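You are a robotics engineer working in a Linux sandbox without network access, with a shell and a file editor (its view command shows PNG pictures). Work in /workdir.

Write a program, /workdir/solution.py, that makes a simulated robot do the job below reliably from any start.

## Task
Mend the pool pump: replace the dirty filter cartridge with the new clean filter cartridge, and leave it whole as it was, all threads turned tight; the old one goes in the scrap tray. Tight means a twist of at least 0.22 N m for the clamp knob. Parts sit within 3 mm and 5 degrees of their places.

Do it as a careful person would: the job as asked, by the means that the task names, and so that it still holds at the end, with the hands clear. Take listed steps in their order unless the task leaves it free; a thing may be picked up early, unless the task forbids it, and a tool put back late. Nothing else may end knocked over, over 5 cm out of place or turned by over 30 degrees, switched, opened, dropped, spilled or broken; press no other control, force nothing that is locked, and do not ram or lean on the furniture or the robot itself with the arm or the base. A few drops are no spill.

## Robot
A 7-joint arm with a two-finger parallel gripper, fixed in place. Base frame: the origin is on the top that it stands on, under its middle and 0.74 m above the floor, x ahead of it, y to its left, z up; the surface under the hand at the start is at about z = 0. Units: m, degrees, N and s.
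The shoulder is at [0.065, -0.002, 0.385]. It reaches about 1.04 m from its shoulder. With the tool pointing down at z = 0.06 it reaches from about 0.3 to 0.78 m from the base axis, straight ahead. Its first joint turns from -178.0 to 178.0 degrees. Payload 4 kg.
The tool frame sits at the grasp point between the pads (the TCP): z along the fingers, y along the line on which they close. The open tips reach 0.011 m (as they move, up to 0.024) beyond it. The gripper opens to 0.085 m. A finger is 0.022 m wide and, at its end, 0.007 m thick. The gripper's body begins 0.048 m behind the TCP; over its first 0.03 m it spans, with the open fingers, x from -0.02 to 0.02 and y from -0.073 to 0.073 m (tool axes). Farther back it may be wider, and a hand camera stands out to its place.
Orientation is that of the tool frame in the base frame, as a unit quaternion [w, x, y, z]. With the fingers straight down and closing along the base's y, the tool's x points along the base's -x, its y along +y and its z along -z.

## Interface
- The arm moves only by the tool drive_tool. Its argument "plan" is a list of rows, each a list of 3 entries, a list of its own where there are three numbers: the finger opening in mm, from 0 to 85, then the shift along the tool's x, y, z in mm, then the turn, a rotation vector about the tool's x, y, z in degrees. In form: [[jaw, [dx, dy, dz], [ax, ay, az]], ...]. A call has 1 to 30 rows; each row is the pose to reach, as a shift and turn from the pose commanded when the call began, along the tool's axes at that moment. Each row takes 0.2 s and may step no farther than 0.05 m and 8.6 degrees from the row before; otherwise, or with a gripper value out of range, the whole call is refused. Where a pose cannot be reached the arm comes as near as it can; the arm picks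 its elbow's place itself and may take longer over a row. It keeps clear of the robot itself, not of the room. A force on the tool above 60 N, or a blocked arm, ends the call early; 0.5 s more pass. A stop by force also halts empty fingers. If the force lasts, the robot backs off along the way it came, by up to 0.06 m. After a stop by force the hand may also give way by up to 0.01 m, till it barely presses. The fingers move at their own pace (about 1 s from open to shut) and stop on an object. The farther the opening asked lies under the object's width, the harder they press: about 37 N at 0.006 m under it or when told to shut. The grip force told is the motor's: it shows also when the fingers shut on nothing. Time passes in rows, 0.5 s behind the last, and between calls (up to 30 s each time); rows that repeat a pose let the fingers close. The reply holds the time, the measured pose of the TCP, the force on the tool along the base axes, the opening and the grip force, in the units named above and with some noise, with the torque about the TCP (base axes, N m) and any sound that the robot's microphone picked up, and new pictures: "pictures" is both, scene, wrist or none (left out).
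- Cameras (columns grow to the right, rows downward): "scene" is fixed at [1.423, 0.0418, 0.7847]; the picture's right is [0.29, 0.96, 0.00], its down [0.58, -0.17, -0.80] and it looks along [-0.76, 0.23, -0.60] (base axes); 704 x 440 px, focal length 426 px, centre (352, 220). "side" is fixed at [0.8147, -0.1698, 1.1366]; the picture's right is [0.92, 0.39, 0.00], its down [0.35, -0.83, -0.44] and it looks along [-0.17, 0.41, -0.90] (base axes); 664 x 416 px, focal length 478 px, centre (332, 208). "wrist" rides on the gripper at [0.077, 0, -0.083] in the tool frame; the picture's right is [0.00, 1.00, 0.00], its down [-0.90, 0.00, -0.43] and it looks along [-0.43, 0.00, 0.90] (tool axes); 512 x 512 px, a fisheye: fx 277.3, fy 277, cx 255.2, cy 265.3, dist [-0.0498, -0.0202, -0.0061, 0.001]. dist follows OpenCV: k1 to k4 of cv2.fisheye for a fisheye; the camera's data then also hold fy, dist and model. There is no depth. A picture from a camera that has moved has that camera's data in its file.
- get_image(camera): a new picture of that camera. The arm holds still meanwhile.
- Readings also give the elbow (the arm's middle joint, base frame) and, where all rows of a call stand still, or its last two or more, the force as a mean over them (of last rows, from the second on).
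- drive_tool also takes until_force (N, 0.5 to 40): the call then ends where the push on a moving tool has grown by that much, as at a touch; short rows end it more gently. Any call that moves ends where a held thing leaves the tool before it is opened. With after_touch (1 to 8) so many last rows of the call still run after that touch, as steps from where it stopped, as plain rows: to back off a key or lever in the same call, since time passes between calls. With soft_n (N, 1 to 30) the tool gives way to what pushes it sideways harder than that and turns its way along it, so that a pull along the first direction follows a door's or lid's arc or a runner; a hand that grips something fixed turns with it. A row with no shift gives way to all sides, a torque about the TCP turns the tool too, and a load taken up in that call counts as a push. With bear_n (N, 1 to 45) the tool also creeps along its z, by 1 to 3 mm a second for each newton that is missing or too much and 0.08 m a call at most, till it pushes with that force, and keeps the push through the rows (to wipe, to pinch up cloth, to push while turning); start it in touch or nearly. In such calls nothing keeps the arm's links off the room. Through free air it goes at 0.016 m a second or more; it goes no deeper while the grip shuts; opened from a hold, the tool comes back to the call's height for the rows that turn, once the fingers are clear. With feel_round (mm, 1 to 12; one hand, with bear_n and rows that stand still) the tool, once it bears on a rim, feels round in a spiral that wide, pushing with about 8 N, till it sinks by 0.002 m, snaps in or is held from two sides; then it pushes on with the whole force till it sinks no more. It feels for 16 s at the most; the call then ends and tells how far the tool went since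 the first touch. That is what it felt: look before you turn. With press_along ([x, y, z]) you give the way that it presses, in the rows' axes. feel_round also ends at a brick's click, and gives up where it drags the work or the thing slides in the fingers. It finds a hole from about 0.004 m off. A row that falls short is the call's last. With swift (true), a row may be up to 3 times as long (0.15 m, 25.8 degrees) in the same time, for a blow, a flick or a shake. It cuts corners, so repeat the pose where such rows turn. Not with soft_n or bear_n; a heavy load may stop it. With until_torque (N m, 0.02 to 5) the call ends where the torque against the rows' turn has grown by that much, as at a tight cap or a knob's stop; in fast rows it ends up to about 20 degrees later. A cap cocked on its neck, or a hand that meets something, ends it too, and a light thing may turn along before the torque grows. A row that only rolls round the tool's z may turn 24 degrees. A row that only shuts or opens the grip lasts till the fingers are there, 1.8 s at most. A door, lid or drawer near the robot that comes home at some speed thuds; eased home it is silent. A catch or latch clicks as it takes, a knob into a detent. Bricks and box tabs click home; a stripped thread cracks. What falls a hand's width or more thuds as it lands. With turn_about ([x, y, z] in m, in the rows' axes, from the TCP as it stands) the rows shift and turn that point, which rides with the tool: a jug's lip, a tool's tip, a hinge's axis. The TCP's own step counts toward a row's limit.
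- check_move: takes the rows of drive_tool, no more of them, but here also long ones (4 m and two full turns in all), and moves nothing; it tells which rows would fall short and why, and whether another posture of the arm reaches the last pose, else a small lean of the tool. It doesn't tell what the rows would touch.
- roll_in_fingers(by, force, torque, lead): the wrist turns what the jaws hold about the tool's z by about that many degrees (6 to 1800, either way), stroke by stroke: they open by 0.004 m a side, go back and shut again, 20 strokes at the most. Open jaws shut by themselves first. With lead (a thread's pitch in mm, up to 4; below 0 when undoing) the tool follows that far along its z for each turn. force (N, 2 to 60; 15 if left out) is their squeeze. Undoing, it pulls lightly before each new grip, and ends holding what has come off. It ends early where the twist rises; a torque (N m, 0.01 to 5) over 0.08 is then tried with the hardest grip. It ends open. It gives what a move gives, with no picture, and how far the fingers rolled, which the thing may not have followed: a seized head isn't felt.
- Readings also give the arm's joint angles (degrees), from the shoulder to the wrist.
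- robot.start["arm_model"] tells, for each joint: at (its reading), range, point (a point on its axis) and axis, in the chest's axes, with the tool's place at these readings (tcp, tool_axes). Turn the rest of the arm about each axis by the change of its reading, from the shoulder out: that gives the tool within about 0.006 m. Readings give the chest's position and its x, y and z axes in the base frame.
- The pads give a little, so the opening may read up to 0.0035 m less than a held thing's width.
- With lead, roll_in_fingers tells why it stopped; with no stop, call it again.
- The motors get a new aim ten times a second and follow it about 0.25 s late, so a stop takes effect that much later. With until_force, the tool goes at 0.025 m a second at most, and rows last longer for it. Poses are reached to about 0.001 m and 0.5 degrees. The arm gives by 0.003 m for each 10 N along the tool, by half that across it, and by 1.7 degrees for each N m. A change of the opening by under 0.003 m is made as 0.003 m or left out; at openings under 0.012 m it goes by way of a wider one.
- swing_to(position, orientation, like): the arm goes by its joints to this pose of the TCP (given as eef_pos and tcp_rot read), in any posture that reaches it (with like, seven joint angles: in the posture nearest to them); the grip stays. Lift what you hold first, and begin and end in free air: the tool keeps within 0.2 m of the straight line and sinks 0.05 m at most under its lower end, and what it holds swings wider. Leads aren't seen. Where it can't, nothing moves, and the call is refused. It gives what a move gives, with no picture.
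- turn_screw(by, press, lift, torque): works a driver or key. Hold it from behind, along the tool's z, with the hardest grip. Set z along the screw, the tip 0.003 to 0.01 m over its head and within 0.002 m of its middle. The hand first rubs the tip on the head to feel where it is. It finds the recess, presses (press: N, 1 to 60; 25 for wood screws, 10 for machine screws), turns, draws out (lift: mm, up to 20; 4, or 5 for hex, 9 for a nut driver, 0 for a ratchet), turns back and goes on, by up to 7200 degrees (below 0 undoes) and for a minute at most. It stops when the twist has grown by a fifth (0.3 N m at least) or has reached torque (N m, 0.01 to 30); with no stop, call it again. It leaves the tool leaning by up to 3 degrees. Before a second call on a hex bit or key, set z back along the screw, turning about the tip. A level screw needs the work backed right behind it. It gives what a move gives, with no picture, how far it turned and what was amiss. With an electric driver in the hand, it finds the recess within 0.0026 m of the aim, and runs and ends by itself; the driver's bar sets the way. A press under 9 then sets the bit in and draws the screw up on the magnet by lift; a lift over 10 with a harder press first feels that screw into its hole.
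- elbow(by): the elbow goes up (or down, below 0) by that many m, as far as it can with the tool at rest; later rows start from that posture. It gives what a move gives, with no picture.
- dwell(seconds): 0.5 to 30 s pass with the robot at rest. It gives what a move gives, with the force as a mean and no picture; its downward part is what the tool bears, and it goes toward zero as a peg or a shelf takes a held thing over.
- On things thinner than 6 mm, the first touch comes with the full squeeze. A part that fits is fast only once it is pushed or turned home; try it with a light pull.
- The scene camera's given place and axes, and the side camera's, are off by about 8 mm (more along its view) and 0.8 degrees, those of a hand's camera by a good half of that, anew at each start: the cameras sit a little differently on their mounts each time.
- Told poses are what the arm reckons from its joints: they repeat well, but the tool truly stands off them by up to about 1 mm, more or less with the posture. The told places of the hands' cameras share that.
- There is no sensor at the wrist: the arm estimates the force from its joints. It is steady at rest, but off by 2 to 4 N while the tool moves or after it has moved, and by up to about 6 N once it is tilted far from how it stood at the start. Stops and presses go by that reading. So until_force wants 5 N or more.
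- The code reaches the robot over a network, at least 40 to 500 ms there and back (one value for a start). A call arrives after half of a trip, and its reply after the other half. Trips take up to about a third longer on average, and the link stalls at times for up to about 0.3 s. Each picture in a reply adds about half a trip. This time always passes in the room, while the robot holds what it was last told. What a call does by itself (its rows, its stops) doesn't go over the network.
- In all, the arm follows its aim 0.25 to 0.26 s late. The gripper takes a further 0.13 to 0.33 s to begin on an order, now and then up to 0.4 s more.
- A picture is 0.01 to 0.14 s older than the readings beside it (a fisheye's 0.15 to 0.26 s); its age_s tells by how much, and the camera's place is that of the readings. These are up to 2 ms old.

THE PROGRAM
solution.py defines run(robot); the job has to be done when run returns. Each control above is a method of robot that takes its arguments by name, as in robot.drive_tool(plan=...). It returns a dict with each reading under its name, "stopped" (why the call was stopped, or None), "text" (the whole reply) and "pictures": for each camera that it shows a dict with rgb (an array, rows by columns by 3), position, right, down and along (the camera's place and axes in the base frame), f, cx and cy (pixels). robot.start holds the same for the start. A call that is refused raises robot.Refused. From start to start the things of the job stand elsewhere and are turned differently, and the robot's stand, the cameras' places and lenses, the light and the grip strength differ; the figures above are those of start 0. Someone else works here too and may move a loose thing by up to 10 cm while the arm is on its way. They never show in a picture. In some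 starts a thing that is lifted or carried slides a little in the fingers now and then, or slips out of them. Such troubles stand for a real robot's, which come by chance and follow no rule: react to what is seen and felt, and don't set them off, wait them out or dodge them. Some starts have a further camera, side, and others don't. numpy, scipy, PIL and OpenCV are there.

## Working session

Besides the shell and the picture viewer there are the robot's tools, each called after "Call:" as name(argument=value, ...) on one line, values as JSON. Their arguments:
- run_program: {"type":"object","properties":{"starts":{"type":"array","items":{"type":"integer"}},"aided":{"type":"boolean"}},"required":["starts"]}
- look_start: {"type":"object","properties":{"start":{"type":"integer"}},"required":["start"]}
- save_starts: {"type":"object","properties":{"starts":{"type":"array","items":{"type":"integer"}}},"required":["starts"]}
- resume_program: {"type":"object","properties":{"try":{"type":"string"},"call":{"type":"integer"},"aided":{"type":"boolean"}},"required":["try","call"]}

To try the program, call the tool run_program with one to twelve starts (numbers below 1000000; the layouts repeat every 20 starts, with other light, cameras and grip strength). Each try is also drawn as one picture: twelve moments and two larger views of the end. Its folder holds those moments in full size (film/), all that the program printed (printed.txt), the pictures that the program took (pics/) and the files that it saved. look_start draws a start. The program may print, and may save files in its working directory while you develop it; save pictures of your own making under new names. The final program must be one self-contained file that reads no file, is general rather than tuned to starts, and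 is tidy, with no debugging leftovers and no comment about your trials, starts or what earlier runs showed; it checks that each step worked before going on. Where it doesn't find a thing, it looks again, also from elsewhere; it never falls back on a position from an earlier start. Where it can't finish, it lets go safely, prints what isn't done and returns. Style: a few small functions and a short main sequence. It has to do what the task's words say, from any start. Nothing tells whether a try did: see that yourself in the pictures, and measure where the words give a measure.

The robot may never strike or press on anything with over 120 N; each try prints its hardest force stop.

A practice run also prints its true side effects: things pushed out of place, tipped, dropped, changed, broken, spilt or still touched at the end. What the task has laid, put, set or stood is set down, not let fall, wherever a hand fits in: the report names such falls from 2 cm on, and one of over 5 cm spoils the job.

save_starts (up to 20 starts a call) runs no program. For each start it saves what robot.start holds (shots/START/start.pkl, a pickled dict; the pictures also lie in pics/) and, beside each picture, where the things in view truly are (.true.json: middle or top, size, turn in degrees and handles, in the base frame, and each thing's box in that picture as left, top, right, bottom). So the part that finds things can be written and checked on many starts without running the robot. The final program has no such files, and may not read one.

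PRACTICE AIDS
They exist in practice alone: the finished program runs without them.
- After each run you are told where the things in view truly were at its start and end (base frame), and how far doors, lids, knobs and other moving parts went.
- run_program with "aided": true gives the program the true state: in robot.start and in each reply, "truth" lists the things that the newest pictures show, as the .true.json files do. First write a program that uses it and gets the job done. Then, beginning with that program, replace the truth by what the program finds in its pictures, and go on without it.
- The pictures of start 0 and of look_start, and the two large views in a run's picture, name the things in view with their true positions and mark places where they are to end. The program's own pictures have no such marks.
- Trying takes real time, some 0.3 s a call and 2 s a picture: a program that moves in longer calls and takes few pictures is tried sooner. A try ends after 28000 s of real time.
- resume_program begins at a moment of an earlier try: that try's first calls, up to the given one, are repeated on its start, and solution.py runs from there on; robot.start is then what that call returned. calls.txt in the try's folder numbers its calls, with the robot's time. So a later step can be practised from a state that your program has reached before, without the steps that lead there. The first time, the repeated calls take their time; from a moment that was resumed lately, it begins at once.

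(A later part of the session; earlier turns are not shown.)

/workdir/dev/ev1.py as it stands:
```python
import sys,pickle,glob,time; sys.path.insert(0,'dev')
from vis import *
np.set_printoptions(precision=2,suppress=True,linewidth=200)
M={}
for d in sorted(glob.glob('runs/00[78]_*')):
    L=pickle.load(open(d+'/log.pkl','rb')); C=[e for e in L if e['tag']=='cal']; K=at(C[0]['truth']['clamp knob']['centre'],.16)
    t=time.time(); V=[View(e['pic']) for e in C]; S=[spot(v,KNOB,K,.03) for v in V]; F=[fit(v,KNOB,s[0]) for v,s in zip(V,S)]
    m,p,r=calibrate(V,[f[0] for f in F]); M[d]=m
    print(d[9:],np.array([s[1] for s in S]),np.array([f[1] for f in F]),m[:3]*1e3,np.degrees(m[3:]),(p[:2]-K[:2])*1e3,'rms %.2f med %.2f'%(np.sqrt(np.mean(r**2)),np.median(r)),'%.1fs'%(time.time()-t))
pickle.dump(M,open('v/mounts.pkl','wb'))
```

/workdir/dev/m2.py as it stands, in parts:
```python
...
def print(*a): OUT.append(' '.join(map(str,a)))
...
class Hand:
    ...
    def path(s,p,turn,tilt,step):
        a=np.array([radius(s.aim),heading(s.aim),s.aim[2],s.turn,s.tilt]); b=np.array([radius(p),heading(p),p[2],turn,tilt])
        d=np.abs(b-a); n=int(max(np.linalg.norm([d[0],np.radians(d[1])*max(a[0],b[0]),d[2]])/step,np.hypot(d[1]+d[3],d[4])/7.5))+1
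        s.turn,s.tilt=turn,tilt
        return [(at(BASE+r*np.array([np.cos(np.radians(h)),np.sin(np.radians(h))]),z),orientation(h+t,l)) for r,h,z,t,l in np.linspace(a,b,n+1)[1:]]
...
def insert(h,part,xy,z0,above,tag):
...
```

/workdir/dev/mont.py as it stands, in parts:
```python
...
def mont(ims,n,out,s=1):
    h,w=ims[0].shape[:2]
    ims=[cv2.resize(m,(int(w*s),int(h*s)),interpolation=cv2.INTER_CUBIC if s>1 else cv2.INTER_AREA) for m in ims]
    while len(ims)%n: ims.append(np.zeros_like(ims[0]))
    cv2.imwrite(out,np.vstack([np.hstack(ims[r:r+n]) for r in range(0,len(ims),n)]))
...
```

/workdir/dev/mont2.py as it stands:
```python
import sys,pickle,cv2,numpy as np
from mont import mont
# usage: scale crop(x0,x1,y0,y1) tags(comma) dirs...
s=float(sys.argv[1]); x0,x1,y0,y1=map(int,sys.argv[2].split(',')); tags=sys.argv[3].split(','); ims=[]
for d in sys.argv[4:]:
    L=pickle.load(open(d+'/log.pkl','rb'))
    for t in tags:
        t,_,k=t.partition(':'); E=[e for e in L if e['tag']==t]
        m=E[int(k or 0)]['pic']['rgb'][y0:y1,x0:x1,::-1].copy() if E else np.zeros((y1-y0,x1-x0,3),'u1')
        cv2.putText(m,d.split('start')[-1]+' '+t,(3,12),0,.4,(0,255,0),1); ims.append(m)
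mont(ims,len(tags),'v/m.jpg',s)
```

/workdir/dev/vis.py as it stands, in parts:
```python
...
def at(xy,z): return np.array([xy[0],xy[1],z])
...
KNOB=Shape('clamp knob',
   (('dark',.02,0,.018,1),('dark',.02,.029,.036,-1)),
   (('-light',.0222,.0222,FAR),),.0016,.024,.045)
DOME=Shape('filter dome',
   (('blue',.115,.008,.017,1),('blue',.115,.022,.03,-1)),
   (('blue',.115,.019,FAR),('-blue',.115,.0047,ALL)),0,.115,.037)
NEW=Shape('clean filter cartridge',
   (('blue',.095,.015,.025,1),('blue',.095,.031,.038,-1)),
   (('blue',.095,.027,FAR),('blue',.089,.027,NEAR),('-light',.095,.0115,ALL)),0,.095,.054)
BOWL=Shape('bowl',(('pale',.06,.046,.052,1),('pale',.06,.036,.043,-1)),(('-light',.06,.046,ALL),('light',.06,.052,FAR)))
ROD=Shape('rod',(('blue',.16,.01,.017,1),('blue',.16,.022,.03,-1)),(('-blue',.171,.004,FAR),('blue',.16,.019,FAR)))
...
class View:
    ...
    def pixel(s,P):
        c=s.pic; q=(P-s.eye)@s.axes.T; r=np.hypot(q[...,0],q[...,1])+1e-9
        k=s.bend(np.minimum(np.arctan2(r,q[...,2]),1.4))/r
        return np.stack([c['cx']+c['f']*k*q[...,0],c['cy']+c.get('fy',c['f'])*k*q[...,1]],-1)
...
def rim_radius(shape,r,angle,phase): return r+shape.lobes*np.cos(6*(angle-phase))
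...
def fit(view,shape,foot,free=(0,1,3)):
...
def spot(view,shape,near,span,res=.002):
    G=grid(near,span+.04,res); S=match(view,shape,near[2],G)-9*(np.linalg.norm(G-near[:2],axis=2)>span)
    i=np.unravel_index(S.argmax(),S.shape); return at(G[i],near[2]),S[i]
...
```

View /workdir/start0/pics/000_scene.png

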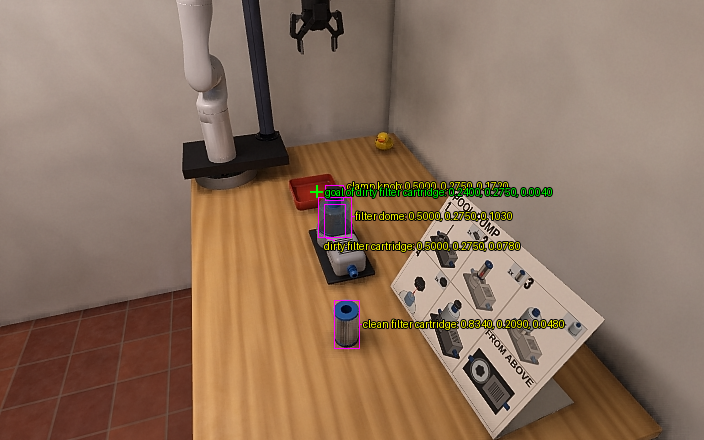

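```bash
cd /workdir && cat dev/mont.py && python dev/mont2.py 0.7 0,512,0,512 survey,cal:0,cal:1,cal:2,cal:4 runs/007_start0 runs/008_start1 runs/008_start3 && cat shots/0/pics/*scene*.true.json | head -120
```

```text
import sys,pickle,cv2,numpy as np
def mont(ims,n,out,s=1):
    h,w=ims[0].shape[:2]
    ims=[cv2.resize(m,(int(w*s),int(h*s)),interpolation=cv2.INTER_CUBIC if s>1 else cv2.INTER_AREA) for m in ims]
    while len(ims)%n: ims.append(np.zeros_like(ims[0]))
    cv2.imwrite(out,np.vstack([np.hstack(ims[r:r+n]) for r in range(0,len(ims),n)]))
if __name__=='__main__':
    L=pickle.load(open(sys.argv[1]+'/log.pkl','rb')); tags=sys.argv[4:]
    ims=[]
    for e in L:
        if tags and e['tag'] not in tags: continue
        m=e['pic']['rgb'][...,::-1].copy(); cv2.putText(m,e['tag'],(5,20),0,.7,(0,255,0),2); ims.append(m)
    mont(ims,int(sys.argv[2]),'v/m.jpg',float(sys.argv[3]))
{"time_s": 0.0, "things": [{"name": "clean filter cartridge", "centre": [0.834, 0.209, 0.048], "size": [0.054, 0.054, 0.095], "yaw": -107.0, "tilt": 0, "foot_top_z": [0.0, 0.095], "box": [334, 300, 359, 348]}, {"name": "filter dome", "centre": [0.5, 0.275, 0.103], "size": [0.09, 0.09, 0.115], "yaw": 0.0, "tilt": 0, "foot_top_z": [0.045, 0.16], "handles": [[0.5, 0.275, 0.148]], "box": [318, 197, 351, 237]}, {"name": "clamp knob", "centre": [0.5, 0.275, 0.172], "size": [0.046, 0.046, 0.024], "yaw": 0.0, "tilt": 0, "foot_top_z": [0.16, 0.184], "box": [325, 185, 343, 200]}, {"name": "dirty filter cartridge", "centre": [0.5, 0.275, 0.078], "size": [0.054, 0.054, 0.095], "yaw": 0.0, "tilt": 0, "foot_top_z": [0.03, 0.125], "box": [324, 204, 345, 237]}, {"name": "scrap dish", "top": [0.24, 0.275, 0.004], "size": [0.144, 0.144], "yaw": 0.0}]}
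```

View /workdir/v/m.jpg

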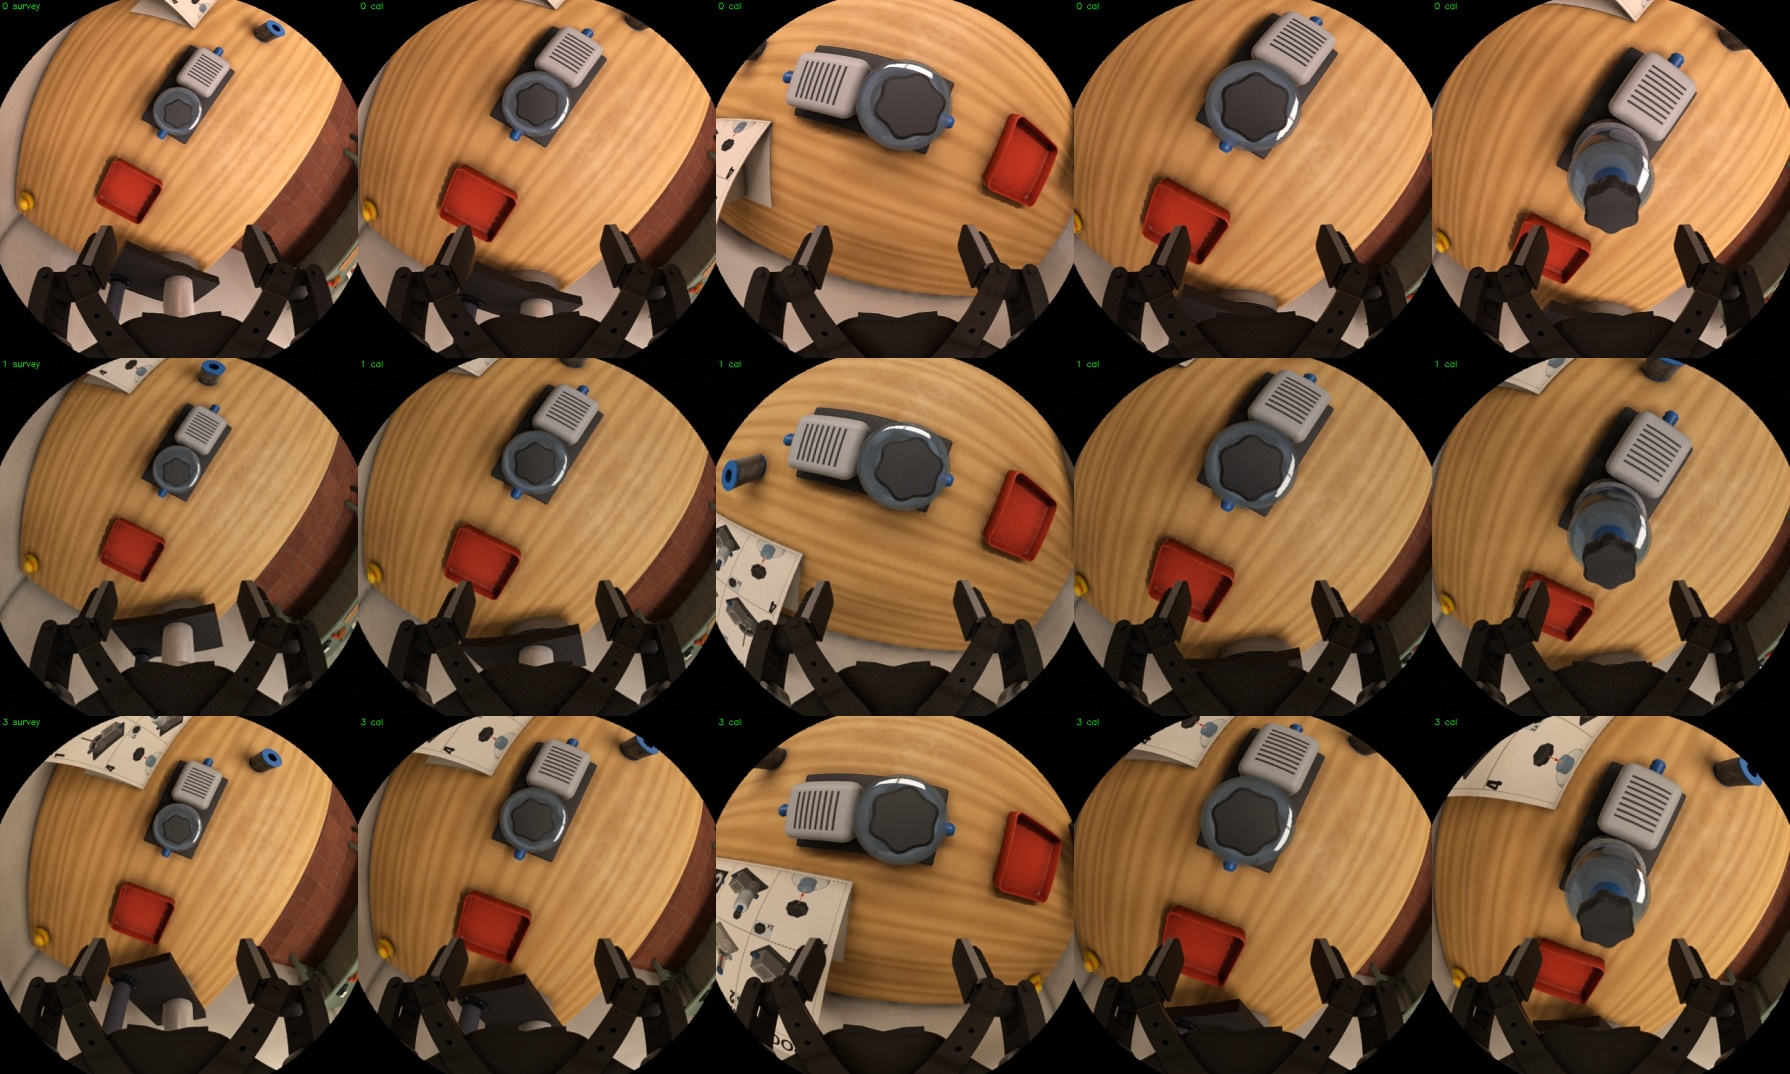

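```bash
cd /workdir && python dev/mont2.py 0.7 0,512,0,512 koff,kup,K1low,K1left,D1hover runs/008_start1 runs/008_start3 && cp v/m.jpg v/m1.jpg && python dev/mont2.py 0.7 0,512,0,512 D1at,D1grip,D1l2,Ohover,Ogrip runs/008_start1 runs/008_start3 && cp v/m.jpg v/m2.jpg && python dev/mont2.py 0.7 0,512,0,512 Nhover,Nat,Ngrip,Nlook,Nover runs/008_start1 runs/008_start3 && cp v/m.jpg v/m3.jpg && python -c "
import cv2,numpy as np
cv2.imwrite('v/m.jpg',np.vstack([cv2.imread('v/m1.jpg'),cv2.imread('v/m2.jpg')]))"
```

```text
(no output)
```

View /workdir/v/m.jpg

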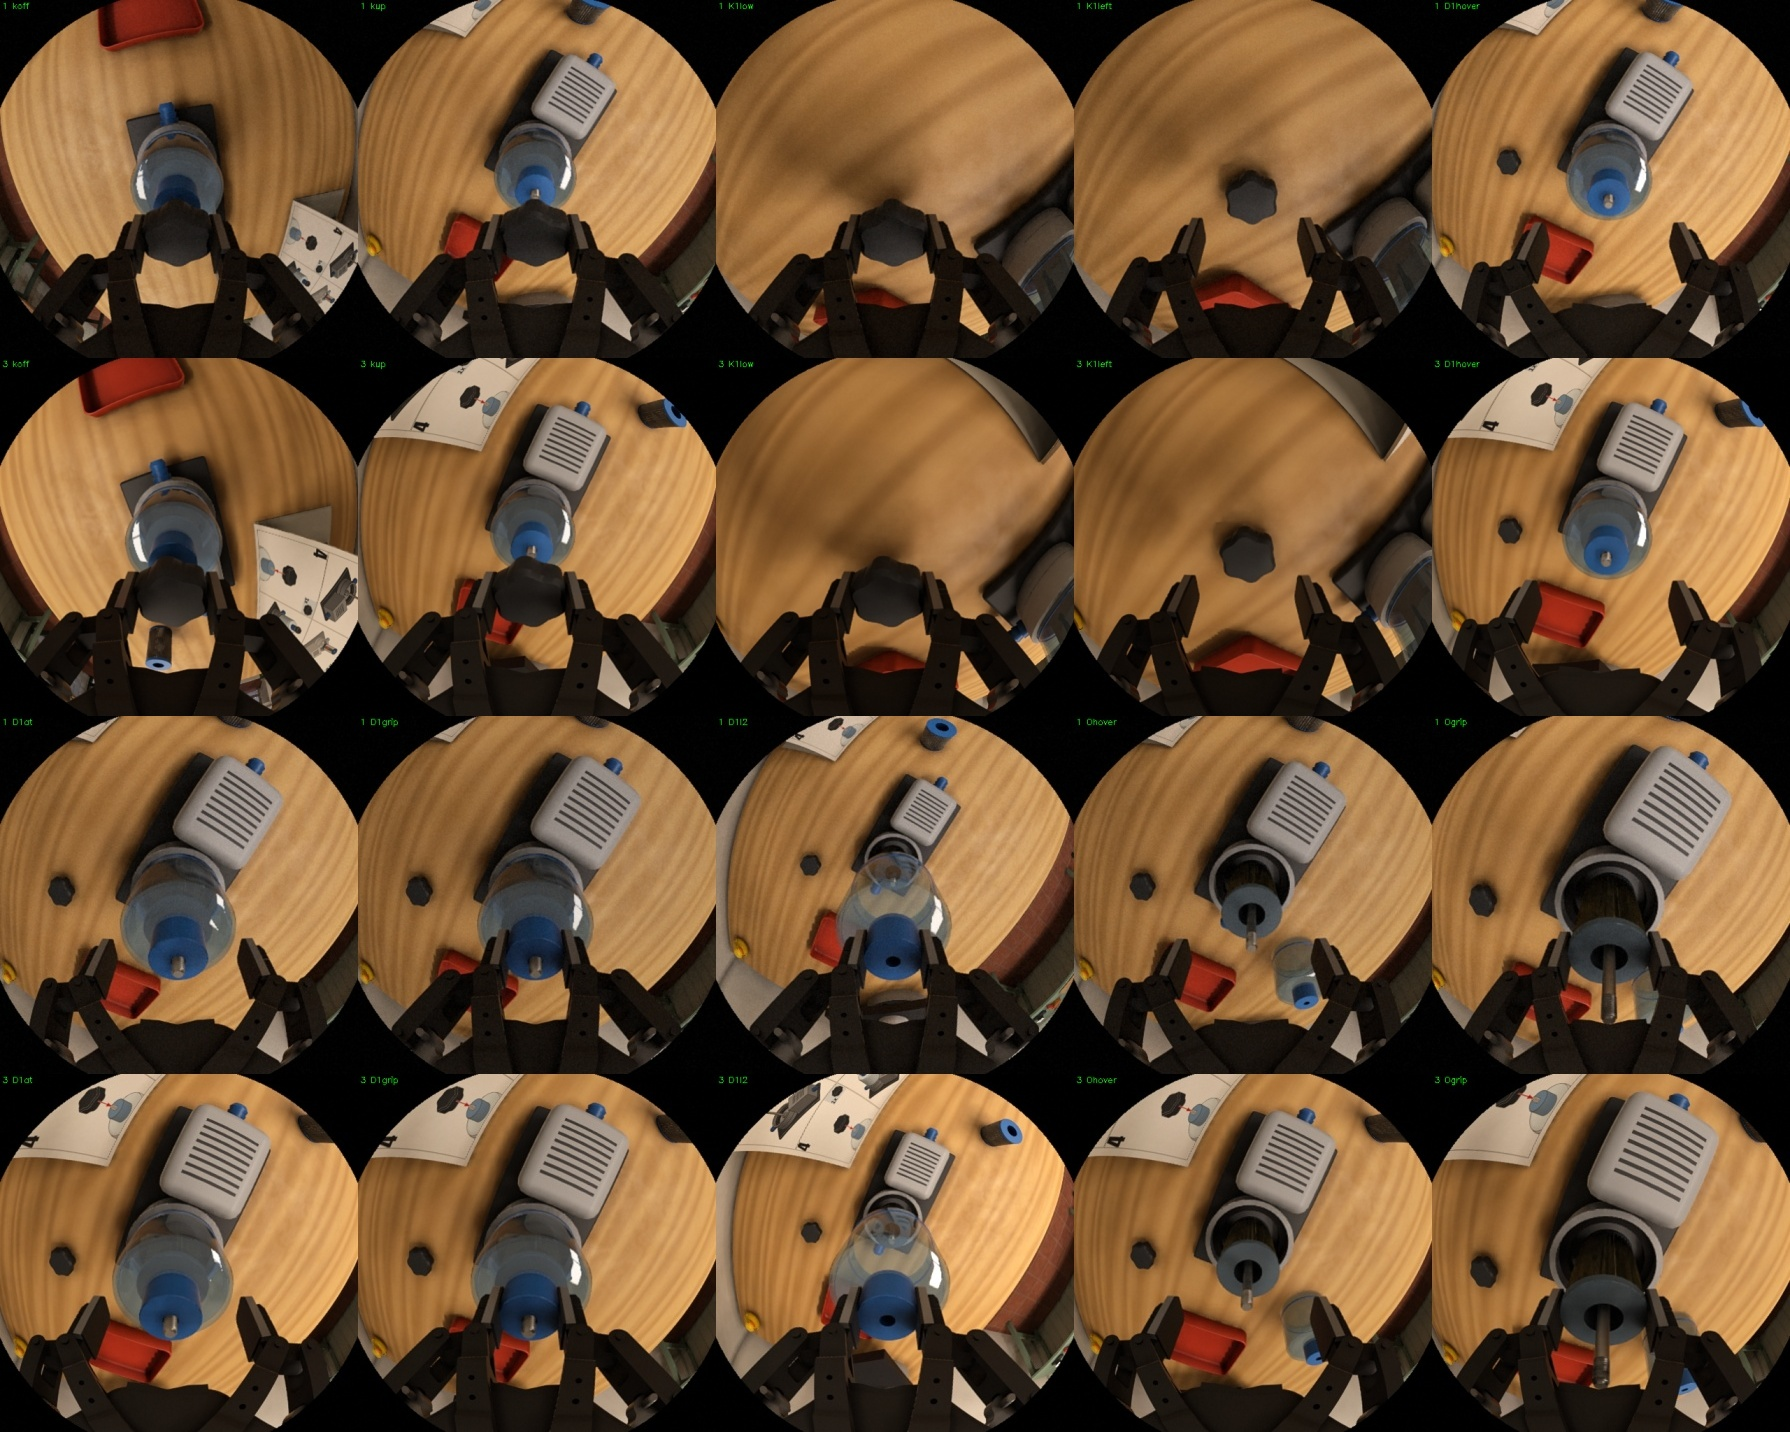

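View /workdir/v/m3.jpg

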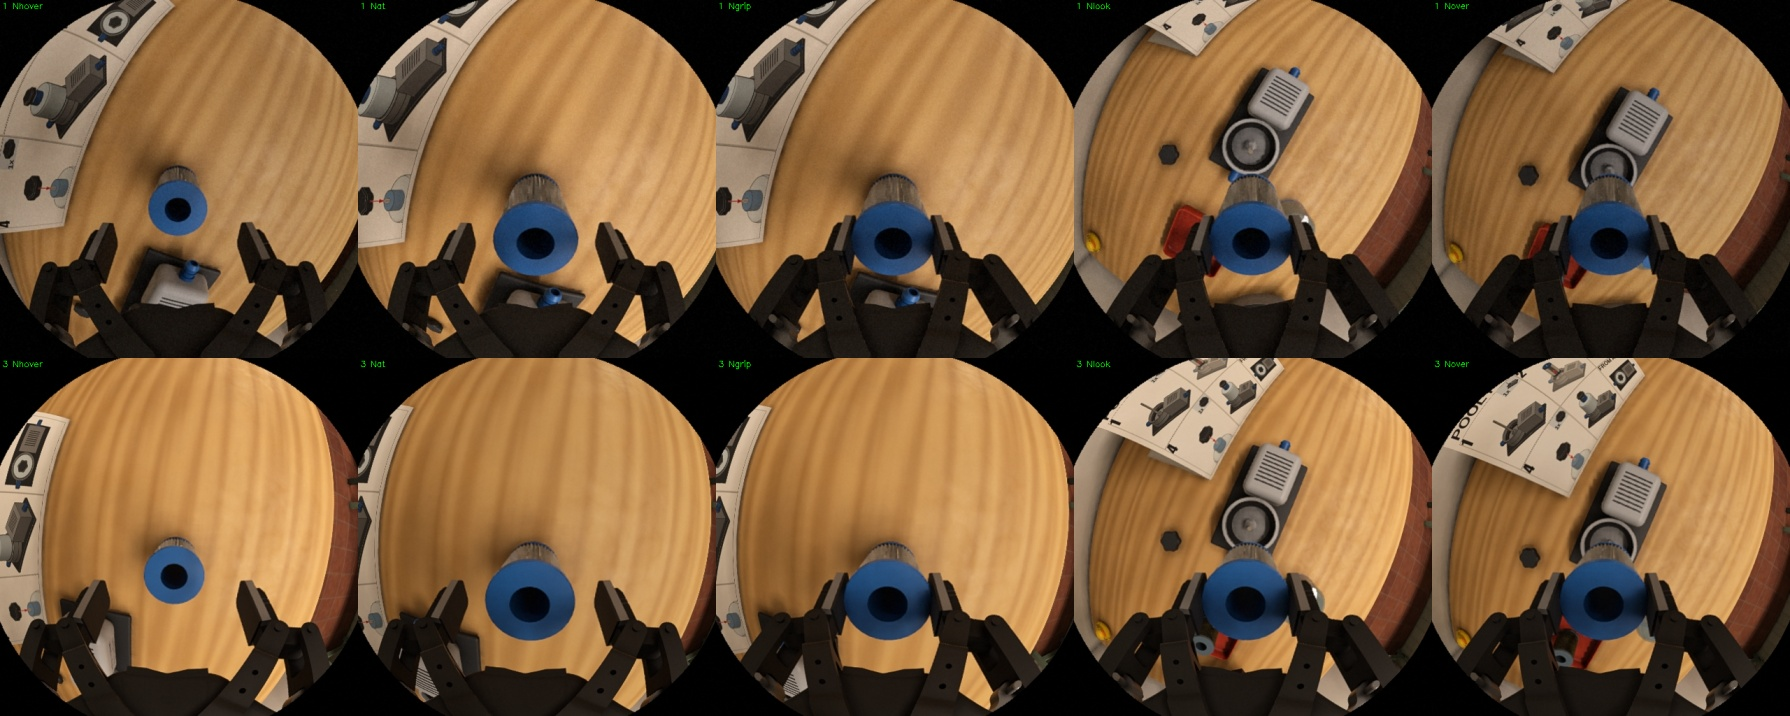

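```bash
cd /workdir && python dev/ev1.py; python - <<'E'
import pickle,numpy as np
L=pickle.load(open('/workdir/runs/008_start1/log.pkl','rb'))
print([e['tag'] for e in L]); e=L[3]; print({k:v for k,v in e['pic'].items() if k!='rgb'}); print(e['truth'])
s=pickle.load(open('/workdir/shots/0/start.pkl','rb')); print(s.keys()); print(s['text'])
E
```

```text
start0 [0.78 0.73 0.87 0.95 0.98] [1.   0.97 0.99 1.   1.  ] [-1.92 -2.7  -1.96] [-0.25 -0.91  0.06] [-0.5  -1.17] rms 0.17 med -0.00 0.2s
start10 [0.8  0.79 0.87 0.95 0.99] [0.9  0.58 0.51 0.88 1.  ] [-0.76  1.55  3.57] [-0.33  0.35  0.19] [0.62 0.74] rms 0.18 med 0.00 0.2s
start13 [0.87 0.9  0.9  0.79 0.97] [1.   0.72 0.82 0.6  0.81] [ 2.13 -4.09 -4.6 ] [ 0.85  0.37 -0.65] [-1.9   0.44] rms 0.24 med 0.00 0.2s
start18 [0.8  0.88 0.9  0.92 1.  ] [0.9  0.56 0.6  0.89 1.  ] [-0.07 -1.44  2.32] [ 0.07 -0.17  0.05] [-0.7   0.26] rms 0.22 med -0.00 0.2s
start2 [0.8  0.66 0.85 0.93 1.  ] [0.76 0.43 0.44 0.36 0.59] [-3.27  3.86 -4.3 ] [ 0.16 -0.1   0.01] [ 1.48 -0.42] rms 0.21 med -0.01 0.2s
start6 [0.72 0.84 0.85 0.63 0.95] [0.39 0.36 0.32 0.32 0.63] [  0.38   5.39 -12.85] [-0.17 -0.08  0.09] [-0.07 -2.08] rms 0.18 med 0.00 0.2s
start1 [0.79 0.88 0.89 0.94 0.99] [0.53 0.4  0.43 0.44 0.6 ] [ 1.77 -4.01 -8.91] [ 0.4   0.27 -0.2 ] [ 0.13 -0.51] rms 0.18 med -0.00 0.2s
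start11 [0.88 0.66 0.91 0.91 0.99] [0.4  0.33 0.4  0.38 0.53] [ -2.91  -0.48 -11.85] [-0.1  -0.32  0.57] [ 0.27 -1.53] rms 0.21 med 0.00 0.2s
start12 [0.79 0.82 0.88 0.92 1.  ] [0.99 0.97 1.   0.88 0.98] [-2.91 -1.4  -2.19] [ 0.25 -0.02 -0.07] [ 0.18 -0.54] rms 0.23 med -0.00 0.2s
start15 [0.66 0.91 0.88 0.62 0.89] [0.31 0.33 0.39 0.47 0.53] [ 0.22 -0.99 -8.07] [ 0.77  0.66 -1.02] [ 0.37 -0.48] rms 0.22 med -0.01 0.2s
start16 [0.71 0.94 0.96 0.42 0.91] [1.   1.   1.   0.99 0.93] [-4.86  2.53  1.71] [-0.01 -1.22  0.63] [ 1.42 -0.02] rms 0.18 med 0.01 0.2s
start17 [0.88 0.8  0.93 0.92 0.96] [0.97 0.97 0.94 0.29 1.  ] [1.46 0.41 0.83] [-0.23  0.28 -0.25] [-0.46  0.66] rms 0.27 med 0.01 0.2s
start19 [0.82 0.79 0.92 0.93 1.  ] [0.93 0.62 0.72 0.54 0.86] [-0.67 -2.5  -4.65] [-0.14 -0.24 -0.38] [-0.45 -0.53] rms 0.20 med -0.01 0.2s
start3 [0.76 0.75 0.85 0.93 1.  ] [1.   0.97 0.96 1.   1.  ] [ 5.07 -0.61 -1.97] [-0.29  0.27 -0.02] [0.29 0.37] rms 0.14 med 0.00 0.2s
start4 [0.75 0.75 0.85 0.97 0.99] [1.   0.97 0.96 0.99 1.  ] [-1.61  4.4   1.52] [-0.77 -0.54  0.63] [-1.4   1.67] rms 0.35 med -0.02 0.2s
start5 [0.69 0.78 0.84 0.95 0.99] [0.58 0.51 0.5  0.89 1.  ] [-3.92 -1.04  4.11] [-0.15 -0.01 -0.36] [-0.84  1.3 ] rms 0.31 med -0.01 0.2s
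start8 [0.74 0.68 0.88 0.94 1.  ] [0.56 0.38 0.21 0.43 0.66] [-0.86  3.34 -5.68] [-0.29 -0.63  0.01] [ 0.08 -1.47] rms 0.21 med 0.00 0.2s
start9 [0.89 0.91 0.94 0.61 0.96] [0.56 0.53 0.44 0.24 0.77] [ 2.02 -1.09  4.49] [ 0.77 -0.41  0.12] [-0.03 -0.92] rms 0.19 med -0.00 0.2s
['survey', 'cal', 'cal', 'cal', 'cal', 'cal', 'undo', 'pull', 'undo', 'koff', 'kup', 'K1low', 'K1touch', 'K1left', 'D1hover', 'D1at', 'D1grip', 'D1l1', 'D1l2', 'D1low', 'D1touch', 'D1left', 'Ohover', 'Oat', 'Ogrip', 'Ol1', 'Ol2', 'Olow', 'Otouch', 'Oleft', 'Nhover', 'Nat', 'Ngrip', 'Nl1', 'Nl2', 'Nlook', 'Nover', 'Nnear', 'Ntouch', 'Nleft', 'D2hover', 'D2at', 'D2grip', 'D2l1', 'D2l2', 'D2look', 'D2over', 'D2near', 'D2touch', 'D2left', 'K2hover', 'K2at', 'K2grip', 'K2l1', 'K2l2', 'K2look', 'K2over', 'K2near', 'K2touch', 'do', 'do', 'do', 'end']
{'position': array([ 0.5131, -0.1248,  0.308 ]), 'right': array([-0.2632, -0.9647, -0.0051]), 'down': array([-0.8715,  0.2355,  0.43  ]), 'along': array([-0.4137,  0.1177, -0.9028]), 'f': 277.3, 'cx': 255.2, 'cy': 265.3, 'fy': 277.0, 'dist': array([-0.0498, -0.0202, -0.0061,  0.001 ]), 'model': 'fisheye', 'age_s': 0.197}
{'clean filter cartridge': {'name': 'clean filter cartridge', 'centre': [0.749, -0.273, 0.048], 'size': [0.054, 0.054, 0.095], 'yaw': 111.0, 'tilt': 0, 'foot_top_z': [0.0, 0.095]}, 'filter dome': {'name': 'filter dome', 'centre': [0.513, -0.124, 0.103], 'size': [0.09, 0.09, 0.115], 'yaw': -45.0, 'tilt': 0, 'foot_top_z': [0.045, 0.16], 'handles': [[0.513, -0.124, 0.148]]}, 'clamp knob': {'name': 'clamp knob', 'centre': [0.513, -0.124, 0.172], 'size': [0.046, 0.046, 0.024], 'yaw': -45.0, 'tilt': 0, 'foot_top_z': [0.16, 0.184]}, 'dirty filter cartridge': {'name': 'dirty filter cartridge', 'centre': [0.513, -0.124, 0.078], 'size': [0.054, 0.054, 0.095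], 'yaw': -45.0, 'tilt': 0, 'foot_top_z': [0.03, 0.125]}, 'scrap dish': {'name': 'scrap dish', 'top': [0.329, 0.06, 0.004], 'size': [0.144, 0.144], 'yaw': -45.0}, 'pool pump': {'name': 'pool pump', 'centre': [0.551, -0.161, 0.086], 'size': [0.267, 0.13, 0.171], 'yaw': -45.0, 'tilt': 0, 'foot_top_z': [0.0, 0.171]}, 'scrap tray': {'name': 'scrap tray', 'centre': [0.329, 0.06, 0.018], 'size': [0.15, 0.15, 0.035], 'yaw': -45.0, 'tilt': 0, 'foot_top_z': [0.0, 0.035]}}
dict_keys(['stopped', 'text', 'time', 'eef_pos', 'tcp_rot', 'ft_force', 'moment', 'grip_width', 'gripper_force', 'joint angles', 'elbow', 'chest position', 'chest axes', 'pictures', 'arm_model'])
time: 0.0
eef_pos: [0.204, 0.3159, 0.4653]
tcp_rot: [0.0, 0.001, 1.0, 0.0]
ft_force: [0.0, 0.0, 0.0]
moment: [0.0, 0.0, 0.0]
grip_width: 0.0852
gripper_force: 0.1
joint angles: [64.8, 4.7, -0.6, 90.7, 0.0, 84.6, 114.6]
elbow: [0.0799, 0.0289, 0.804]
chest position: [0.0001, 0.0, 0.3847]
chest axes: [[1.0, -0.0002, 0.0], [0.0002, 1.0, 0.0], [0.0, 0.0, 1.0]]
```

```bash
cd /workdir && cat > dev/ev2.py <<'E'
import sys,pickle,glob,time; sys.path.insert(0,'dev')
from vis import *
np.set_printoptions(precision=1,suppress=True,linewidth=220)
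M=pickle.load(open('v/mounts.pkl','rb'))
name={'KNOB':KNOB,'DOME':DOME,'NEW':NEW,'BOWL':BOWL,'ROD':ROD}
def ev(sh,tag,free,idx=0):
    E=[];Q=[];S=[]
    for d in M:
        L=LOGS[d]; C=[e for e in L if e['tag']==tag]
        if not C or (d.endswith('7_start2') and tag[:2] in('D2','K2','do','en')) or (d.endswith('7_start6') and tag[0] in 'Nde' ) or (d.endswith('7_start6') and tag[:2] in('D2','K2')): continue
        e=C[idx]; v=View(e['pic'],M[d])
        if sh in (BOWL,ROD):
            t=[x['truth']['filter dome'] for x in L if x['tag']==('D1hover' if tag[0] in 'ND' and tag!='D2left' else 'D2left' if tag[0]!='k' else 'koff')][0]
            if tag[0]=='D' and tag[1]=='2' and tag!='D2left': t=[x['truth']['clean filter cartridge'] for x in L if x['tag']=='Nleft'][0]
            P=at(t['centre'],0)
        else:
            t=e['truth'].get(sh.name)
            if not t: continue
            P=at(t['centre'],t['foot_top_z'][0])
        p,s=spot(v,sh,P,.02); q,f=fit(v,sh,p,free)
        E.append((q[:3]-P-OFF[d])@e['R']*1e3); Q.append(f); S.append(s)
    E=np.array(E); print('%-8s %-24s n%d'%(tag,sh.name,len(E)),'mean',E.mean(0),'sd',E.std(0),'max',np.abs(E).max(0),'inl %.2f %.2f'%(min(Q),np.median(Q)),'score %.2f %.2f'%(min(S),np.median(S)))
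    return E
LOGS={d:pickle.load(open(d+'/log.pkl','rb')) for d in M}
OFF={}
for d in M:
    e=[e for e in LOGS[d] if e['tag']=='cal'][2]; P=at(e['truth']['clamp knob']['centre'],.16)
    v=View(e['pic'],M[d]); OFF[d]=fit(v,KNOB,spot(v,KNOB,P,.02)[0])[0][:3]-P
if __name__=='__main__':
  for free in ((0,1),(0,1,2)):
    print(free)
    for tag in 'K1left K2hover K2at K2grip K2over K2near K2touch end'.split(): ev(KNOB,tag,free+(3,))
    for tag in 'D1hover D1at D1grip D1l2 D1left D2hover D2at D2grip D2over D2touch D2left'.split(): ev(DOME,tag,free)
    for tag in 'Nhover Nat Ngrip Nover Ntouch Nleft'.split(): ev(NEW,tag,free)
    for tag in 'Nlook D2look'.split(): ev(BOWL,tag,free)
    for tag in 'D2left K2look'.split(): ev(ROD,tag,free)
E
python dev/ev2.py
```

```text
(0, 1)
K1left   clamp knob               n18 mean [0.3 0.1 0. ] sd [0.8 0.6 0. ] max [2.  1.2 0. ] inl 1.00 1.00 score 0.54 0.83
K2hover  clamp knob               n15 mean [ 0.3  0.1 -0. ] sd [0.7 0.5 0. ] max [2.  1.1 0. ] inl 1.00 1.00 score 0.58 0.78
K2at     clamp knob               n15 mean [-0.6  0.1  0. ] sd [0.8 0.6 0. ] max [1.8 1.  0. ] inl 0.95 1.00 score 0.69 0.90
K2grip   clamp knob               n15 mean [-0.8  0.3  0. ] sd [1.  0.6 0. ] max [2.9 1.3 0. ] inl 0.43 0.86 score 0.85 0.96
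K2over   clamp knob               n15 mean [-0.5 -0.2  0. ] sd [1.3 1.  0. ] max [3.2 2.7 0. ] inl 0.19 0.67 score 0.77 0.93
K2near   clamp knob               n15 mean [-0.6  0.2  0. ] sd [1.1 0.9 0. ] max [2.  2.8 0. ] inl 0.36 0.79 score 0.89 0.95
K2touch  clamp knob               n15 mean [-0.5  0.5  0. ] sd [1.7 1.  0. ] max [4.1 3.1 0. ] inl 0.23 0.79 score 0.88 0.95
end      clamp knob               n15 mean [ 5.5 -0.2  0. ] sd [5.8 1.  0. ] max [15.6  2.5  0.1] inl 0.26 0.79 score 0.21 0.49
D1hover  filter dome              n18 mean [-0.5  0.1  0. ] sd [0.7 0.3 0. ] max [1.5 0.8 0. ] inl 0.76 0.79 score 0.85 0.88
D1at     filter dome              n18 mean [-1.1  0.1  0. ] sd [0.6 0.4 0. ] max [2.1 0.9 0. ] inl 0.58 0.74 score 0.72 0.75
D1grip   filter dome              n18 mean [-0.7  0.   0. ] sd [0.6 0.5 0. ] max [1.6 0.8 0. ] inl 0.54 0.65 score 0.62 0.74
D1l2     filter dome              n18 mean [ 1.2  0.1 -0. ] sd [1.3 0.8 0. ] max [3.9 2.1 0. ] inl 0.20 0.39 score 0.67 0.87
D1left   filter dome              n18 mean [ 0.1 -0.1  0. ] sd [2.1 0.5 0. ] max [4.4 1.2 0. ] inl 0.22 0.30 score 0.96 0.98
D2hover  filter dome              n15 mean [ 0.3 -0.  -0. ] sd [1.9 0.5 0. ] max [4. 1. 0.] inl 0.22 0.29 score 0.96 0.99
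D2at     filter dome              n15 mean [-0.6 -0.2  0. ] sd [1.7 0.8 0. ] max [4.8 1.7 0. ] inl 0.28 0.39 score 0.77 0.88
D2grip   filter dome              n15 mean [ 1.2 -0.1 -0. ] sd [2.4 0.6 0. ] max [7.4 1.2 0. ] inl 0.15 0.37 score 0.61 0.87
D2over   filter dome              n15 mean [ 0.4  0.  -0. ] sd [1.7 1.  0. ] max [4.8 2.4 0. ] inl 0.25 0.39 score 0.79 0.86
D2touch  filter dome              n15 mean [-0.7  0.1  0. ] sd [0.8 0.6 0. ] max [2.2 0.9 0. ] inl 0.46 0.59 score 0.67 0.73
D2left   filter dome              n15 mean [-0.6  0.1 -0. ] sd [0.8 0.4 0. ] max [1.7 0.7 0. ] inl 0.59 0.78 score 0.83 0.87
Nhover   clean filter cartridge   n16 mean [-0.9 -0.1 -0.2] sd [0.7 0.4 0.2] max [1.9 1.2 0.6] inl 0.60 0.70 score 0.94 1.00
Nat      clean filter cartridge   n16 mean [-1.4 -0.3 -0.2] sd [0.9 0.7 0.3] max [3.5 1.4 0.9] inl 0.58 0.72 score 0.89 1.00
Ngrip    clean filter cartridge   n16 mean [-1.3 -0.2 -0.2] sd [0.8 0.6 0.3] max [2.5 1.3 0.7] inl 0.62 0.73 score 0.80 0.99
Nover    clean filter cartridge   n16 mean [-1.3 -0.  -0.2] sd [0.8 0.7 0.3] max [2.3 1.1 0.7] inl 0.69 0.76 score 0.89 0.97
Ntouch   clean filter cartridge   n16 mean [-0.8 -0.1 -0.1] sd [0.6 0.6 0.2] max [1.8 0.9 0.6] inl 0.61 0.70 score 0.86 0.90
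Nleft    clean filter cartridge   n16 mean [-0.5  0.1 -0.1] sd [0.6 0.6 0.2] max [1.5 1.4 0.4] inl 0.62 0.74 score 0.86 0.90
Nlook    bowl                     n16 mean [-0.  -0.6  0. ] sd [1.1 1.6 0.2] max [2.3 3.9 0.6] inl 0.20 0.36 score 0.66 0.96
D2look   bowl                     n15 mean [ 0.2 -0.5 -0. ] sd [1.2 1.5 0. ] max [2.3 3.6 0. ] inl 0.27 0.42 score 0.70 0.81
D2left   rod                      n15 mean [-0.3  0.1 -0. ] sd [0.8 0.4 0. ] max [1.5 0.9 0. ] inl 0.71 0.95 score 0.84 0.88
K2look   rod                      n15 mean [-0.3  0.2 -0. ] sd [0.8 0.7 0. ] max [1.9 2.  0. ] inl 0.73 0.85 score 0.99 1.00
(0, 1, 2)
K1left   clamp knob               n18 mean [-0.2  0.1  0.6] sd [0.9 0.6 0.6] max [1.5 1.1 1.7] inl 1.00 1.00 score 0.54 0.83
K2hover  clamp knob               n15 mean [ 6.   1.5 -9.3] sd [22.8  5.1 37. ] max [ 91.4  20.4 147.9] inl 0.00 1.00 score 0.58 0.78
K2at     clamp knob               n15 mean [-0.8  0.1  0.2] sd [0.9 0.7 0.6] max [2.1 1.  1.5] inl 0.95 1.00 score 0.69 0.90
K2grip   clamp knob               n15 mean [ 6.1  0.4 -5.6] sd [25.  1. 20.] max [99.5  3.6 80.3] inl 0.00 0.86 score 0.85 0.96
K2over   clamp knob               n15 mean [ 2.1 -0.4 -2. ] sd [5.1 1.  3. ] max [15.1  2.4  8.4] inl 0.29 0.67 score 0.77 0.93
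K2near   clamp knob               n15 mean [ 14.7  -0.5 -13.9] sd [29.6  6.9 28. ] max [93.1 19.9 85.5] inl 0.00 0.61 score 0.89 0.95
K2touch  clamp knob               n15 mean [ 26.7  -0.  -23.7] sd [42.6  4.9 37.1] max [102.   11.6  91.8] inl 0.00 0.77 score 0.88 0.95
end      clamp knob               n15 mean [ 15.4   0.2 -20.7] sd [29.5  2.7 55.5] max [102.3   9.2 187.6] inl 0.00 0.63 score 0.21 0.49
D1hover  filter dome              n18 mean [-1.   0.1  0.7] sd [0.8 0.3 1. ] max [2.5 0.8 2.2] inl 0.77 0.79 score 0.85 0.88
D1at     filter dome              n18 mean [-3.   0.1  2.1] sd [1.  0.4 0.9] max [5.1 0.8 3.4] inl 0.73 0.79 score 0.72 0.75
D1grip   filter dome              n18 mean [-3.5  0.1  3. ] sd [1.  0.4 0.8] max [6.2 0.8 4.8] inl 0.71 0.74 score 0.62 0.74
D1l2     filter dome              n18 mean [-0.3 -0.1  1. ] sd [5.2 0.9 4.5] max [10.4  2.8  9.7] inl 0.22 0.40 score 0.67 0.87
D1left   filter dome              n18 mean [ 4.1 -0.3 -5.9] sd [6.4 1.  8.9] max [11.4  2.5 16.4] inl 0.23 0.34 score 0.96 0.98
D2hover  filter dome              n15 mean [ 1.8  0.2 -3. ] sd [ 8.3  1.2 11.9] max [15.9  2.2 25. ] inl 0.23 0.36 score 0.96 0.99
D2at     filter dome              n15 mean [ 0.9 -0.  -1.4] sd [6.  0.9 5.4] max [17.5  2.2 16.4] inl 0.28 0.39 score 0.77 0.88
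D2grip   filter dome              n15 mean [-2.4 -0.1  2.8] sd [4.9 0.7 3.6] max [13.2  1.1 10.5] inl 0.20 0.40 score 0.61 0.87
D2over   filter dome              n15 mean [ 0.4  0.4 -0.1] sd [8.1 1.3 7. ] max [16.9  3.1 14.2] inl 0.24 0.41 score 0.79 0.86
D2touch  filter dome              n15 mean [-3.8  0.2  3.2] sd [1.  0.5 1.1] max [5.2 1.  4.5] inl 0.59 0.74 score 0.67 0.73
D2left   filter dome              n15 mean [-2.1  0.1  2.7] sd [1.  0.4 2. ] max [3.6 0.7 5.9] inl 0.69 0.78 score 0.83 0.87
Nhover   clean filter cartridge   n16 mean [-3.  -0.1  3.9] sd [0.8 0.4 0.6] max [4.7 1.1 5.1] inl 0.85 0.95 score 0.94 1.00
Nat      clean filter cartridge   n16 mean [-2.1 -0.1  1.2] sd [1.2 0.5 1.4] max [4.8 1.1 3.1] inl 0.65 0.76 score 0.89 1.00
Ngrip    clean filter cartridge   n16 mean [-1.4 -0.   0.2] sd [1.5 0.7 1.8] max [4.2 1.2 3.1] inl 0.66 0.72 score 0.80 0.99
Nover    clean filter cartridge   n16 mean [-1.2  0.  -0. ] sd [1.  0.7 1.3] max [3.1 1.2 2. ] inl 0.69 0.76 score 0.89 0.97
Ntouch   clean filter cartridge   n16 mean [-1.3 -0.   0.7] sd [0.9 0.6 1. ] max [3.4 1.  2.1] inl 0.63 0.70 score 0.86 0.90
Nleft    clean filter cartridge   n16 mean [-1.2  0.1  1.6] sd [1.1 0.6 1.7] max [3.4 1.4 5.1] inl 0.65 0.76 score 0.86 0.90
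Nlook    bowl                     n16 mean [ 0.5 -0.6 -2.1] sd [1.2 1.5 2. ] max [2.5 3.5 4.7] inl 0.33 0.46 score 0.66 0.96
D2look   bowl                     n15 mean [ 0.1 -0.4  0. ] sd [1.2 1.7 3.9] max [ 2.9  3.9 10.7] inl 0.40 0.44 score 0.70 0.81
D2left   rod                      n15 mean [-0.7  0.1  0.5] sd [2.1 0.4 3. ] max [4.9 0.9 7.6] inl 0.68 0.92 score 0.84 0.88
K2look   rod                      n15 mean [ 0.1  0.2 -3.5] sd [0.8 0.7 1. ] max [1.7 2.  5.3] inl 0.80 0.96 score 0.99 1.00
```

```bash
cd /workdir && cat > dev/ov.py <<'E'
import sys; sys.path.insert(0,'dev')
from ev2 import *
from mont import mont
def overlay(v,sh,pose,S=4,half=55,zc=None):
    c=v.pixel(pose[:3]+UP*sh.rims[0][1]).astype(int); im=np.pad(v.pic['rgb'][...,::-1],((100,100),(100,100),(0,0)))[c[1]+100-half:c[1]+100+half,c[0]+100-half:c[0]+100+half]
    im=cv2.resize((255*(im/255.)**.6).astype('u1'),None,fx=S,fy=S,interpolation=cv2.INTER_CUBIC)
    for tone,z,r,side in sh.rims:
        a=np.linspace(0,2*np.pi,72,endpoint=False); n=np.stack([np.cos(a),np.sin(a),0*a],1)
        P=pose[:3]+z*UP+n*rim_radius(sh,r,a,pose[3])[:,None]; keep=side*np.sum(n*(P-v.eye),1)>=0
        for u in v.pixel(P[keep]): cv2.circle(im,tuple(((u-c+half+.5)*S).astype(int)),1,(0,255,0),-1)
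    return im
if __name__=='__main__':
  ims=[]
  for d in ['runs/008_start1','runs/008_start3']:
    for sh,tag,half in [(DOME,'D2hover',50),(DOME,'D2over',75),(NEW,'Nhover',50),(NEW,'Nat',75),(BOWL,'Nlook',50),(BOWL,'D2look',50),(KNOB,'K2at',75),(KNOB,'K2over',75)]:
        e=[e for e in LOGS[d] if e['tag']==tag][0]; v=View(e['pic'],M[d])
        if sh is BOWL: t=[x['truth']['filter dome'] for x in LOGS[d] if x['tag']=='D1hover'][0]; P=at(t['centre'],0)
        else: t=e['truth'][sh.name]; P=at(t['centre'],t['foot_top_z'][0])
        q,f=fit(v,sh,P+OFF[d],(3,) if sh is KNOB else (0,1)) if sh is KNOB else (np.append(P+OFF[d],0),0)
        ims.append(overlay(v,sh,q,450//(2*half)+0.0 if 0 else 450/(2*half),half))
  mont(ims,4,'v/m.jpg',1)
E
python dev/ov.py
```

```text
(no output)
```

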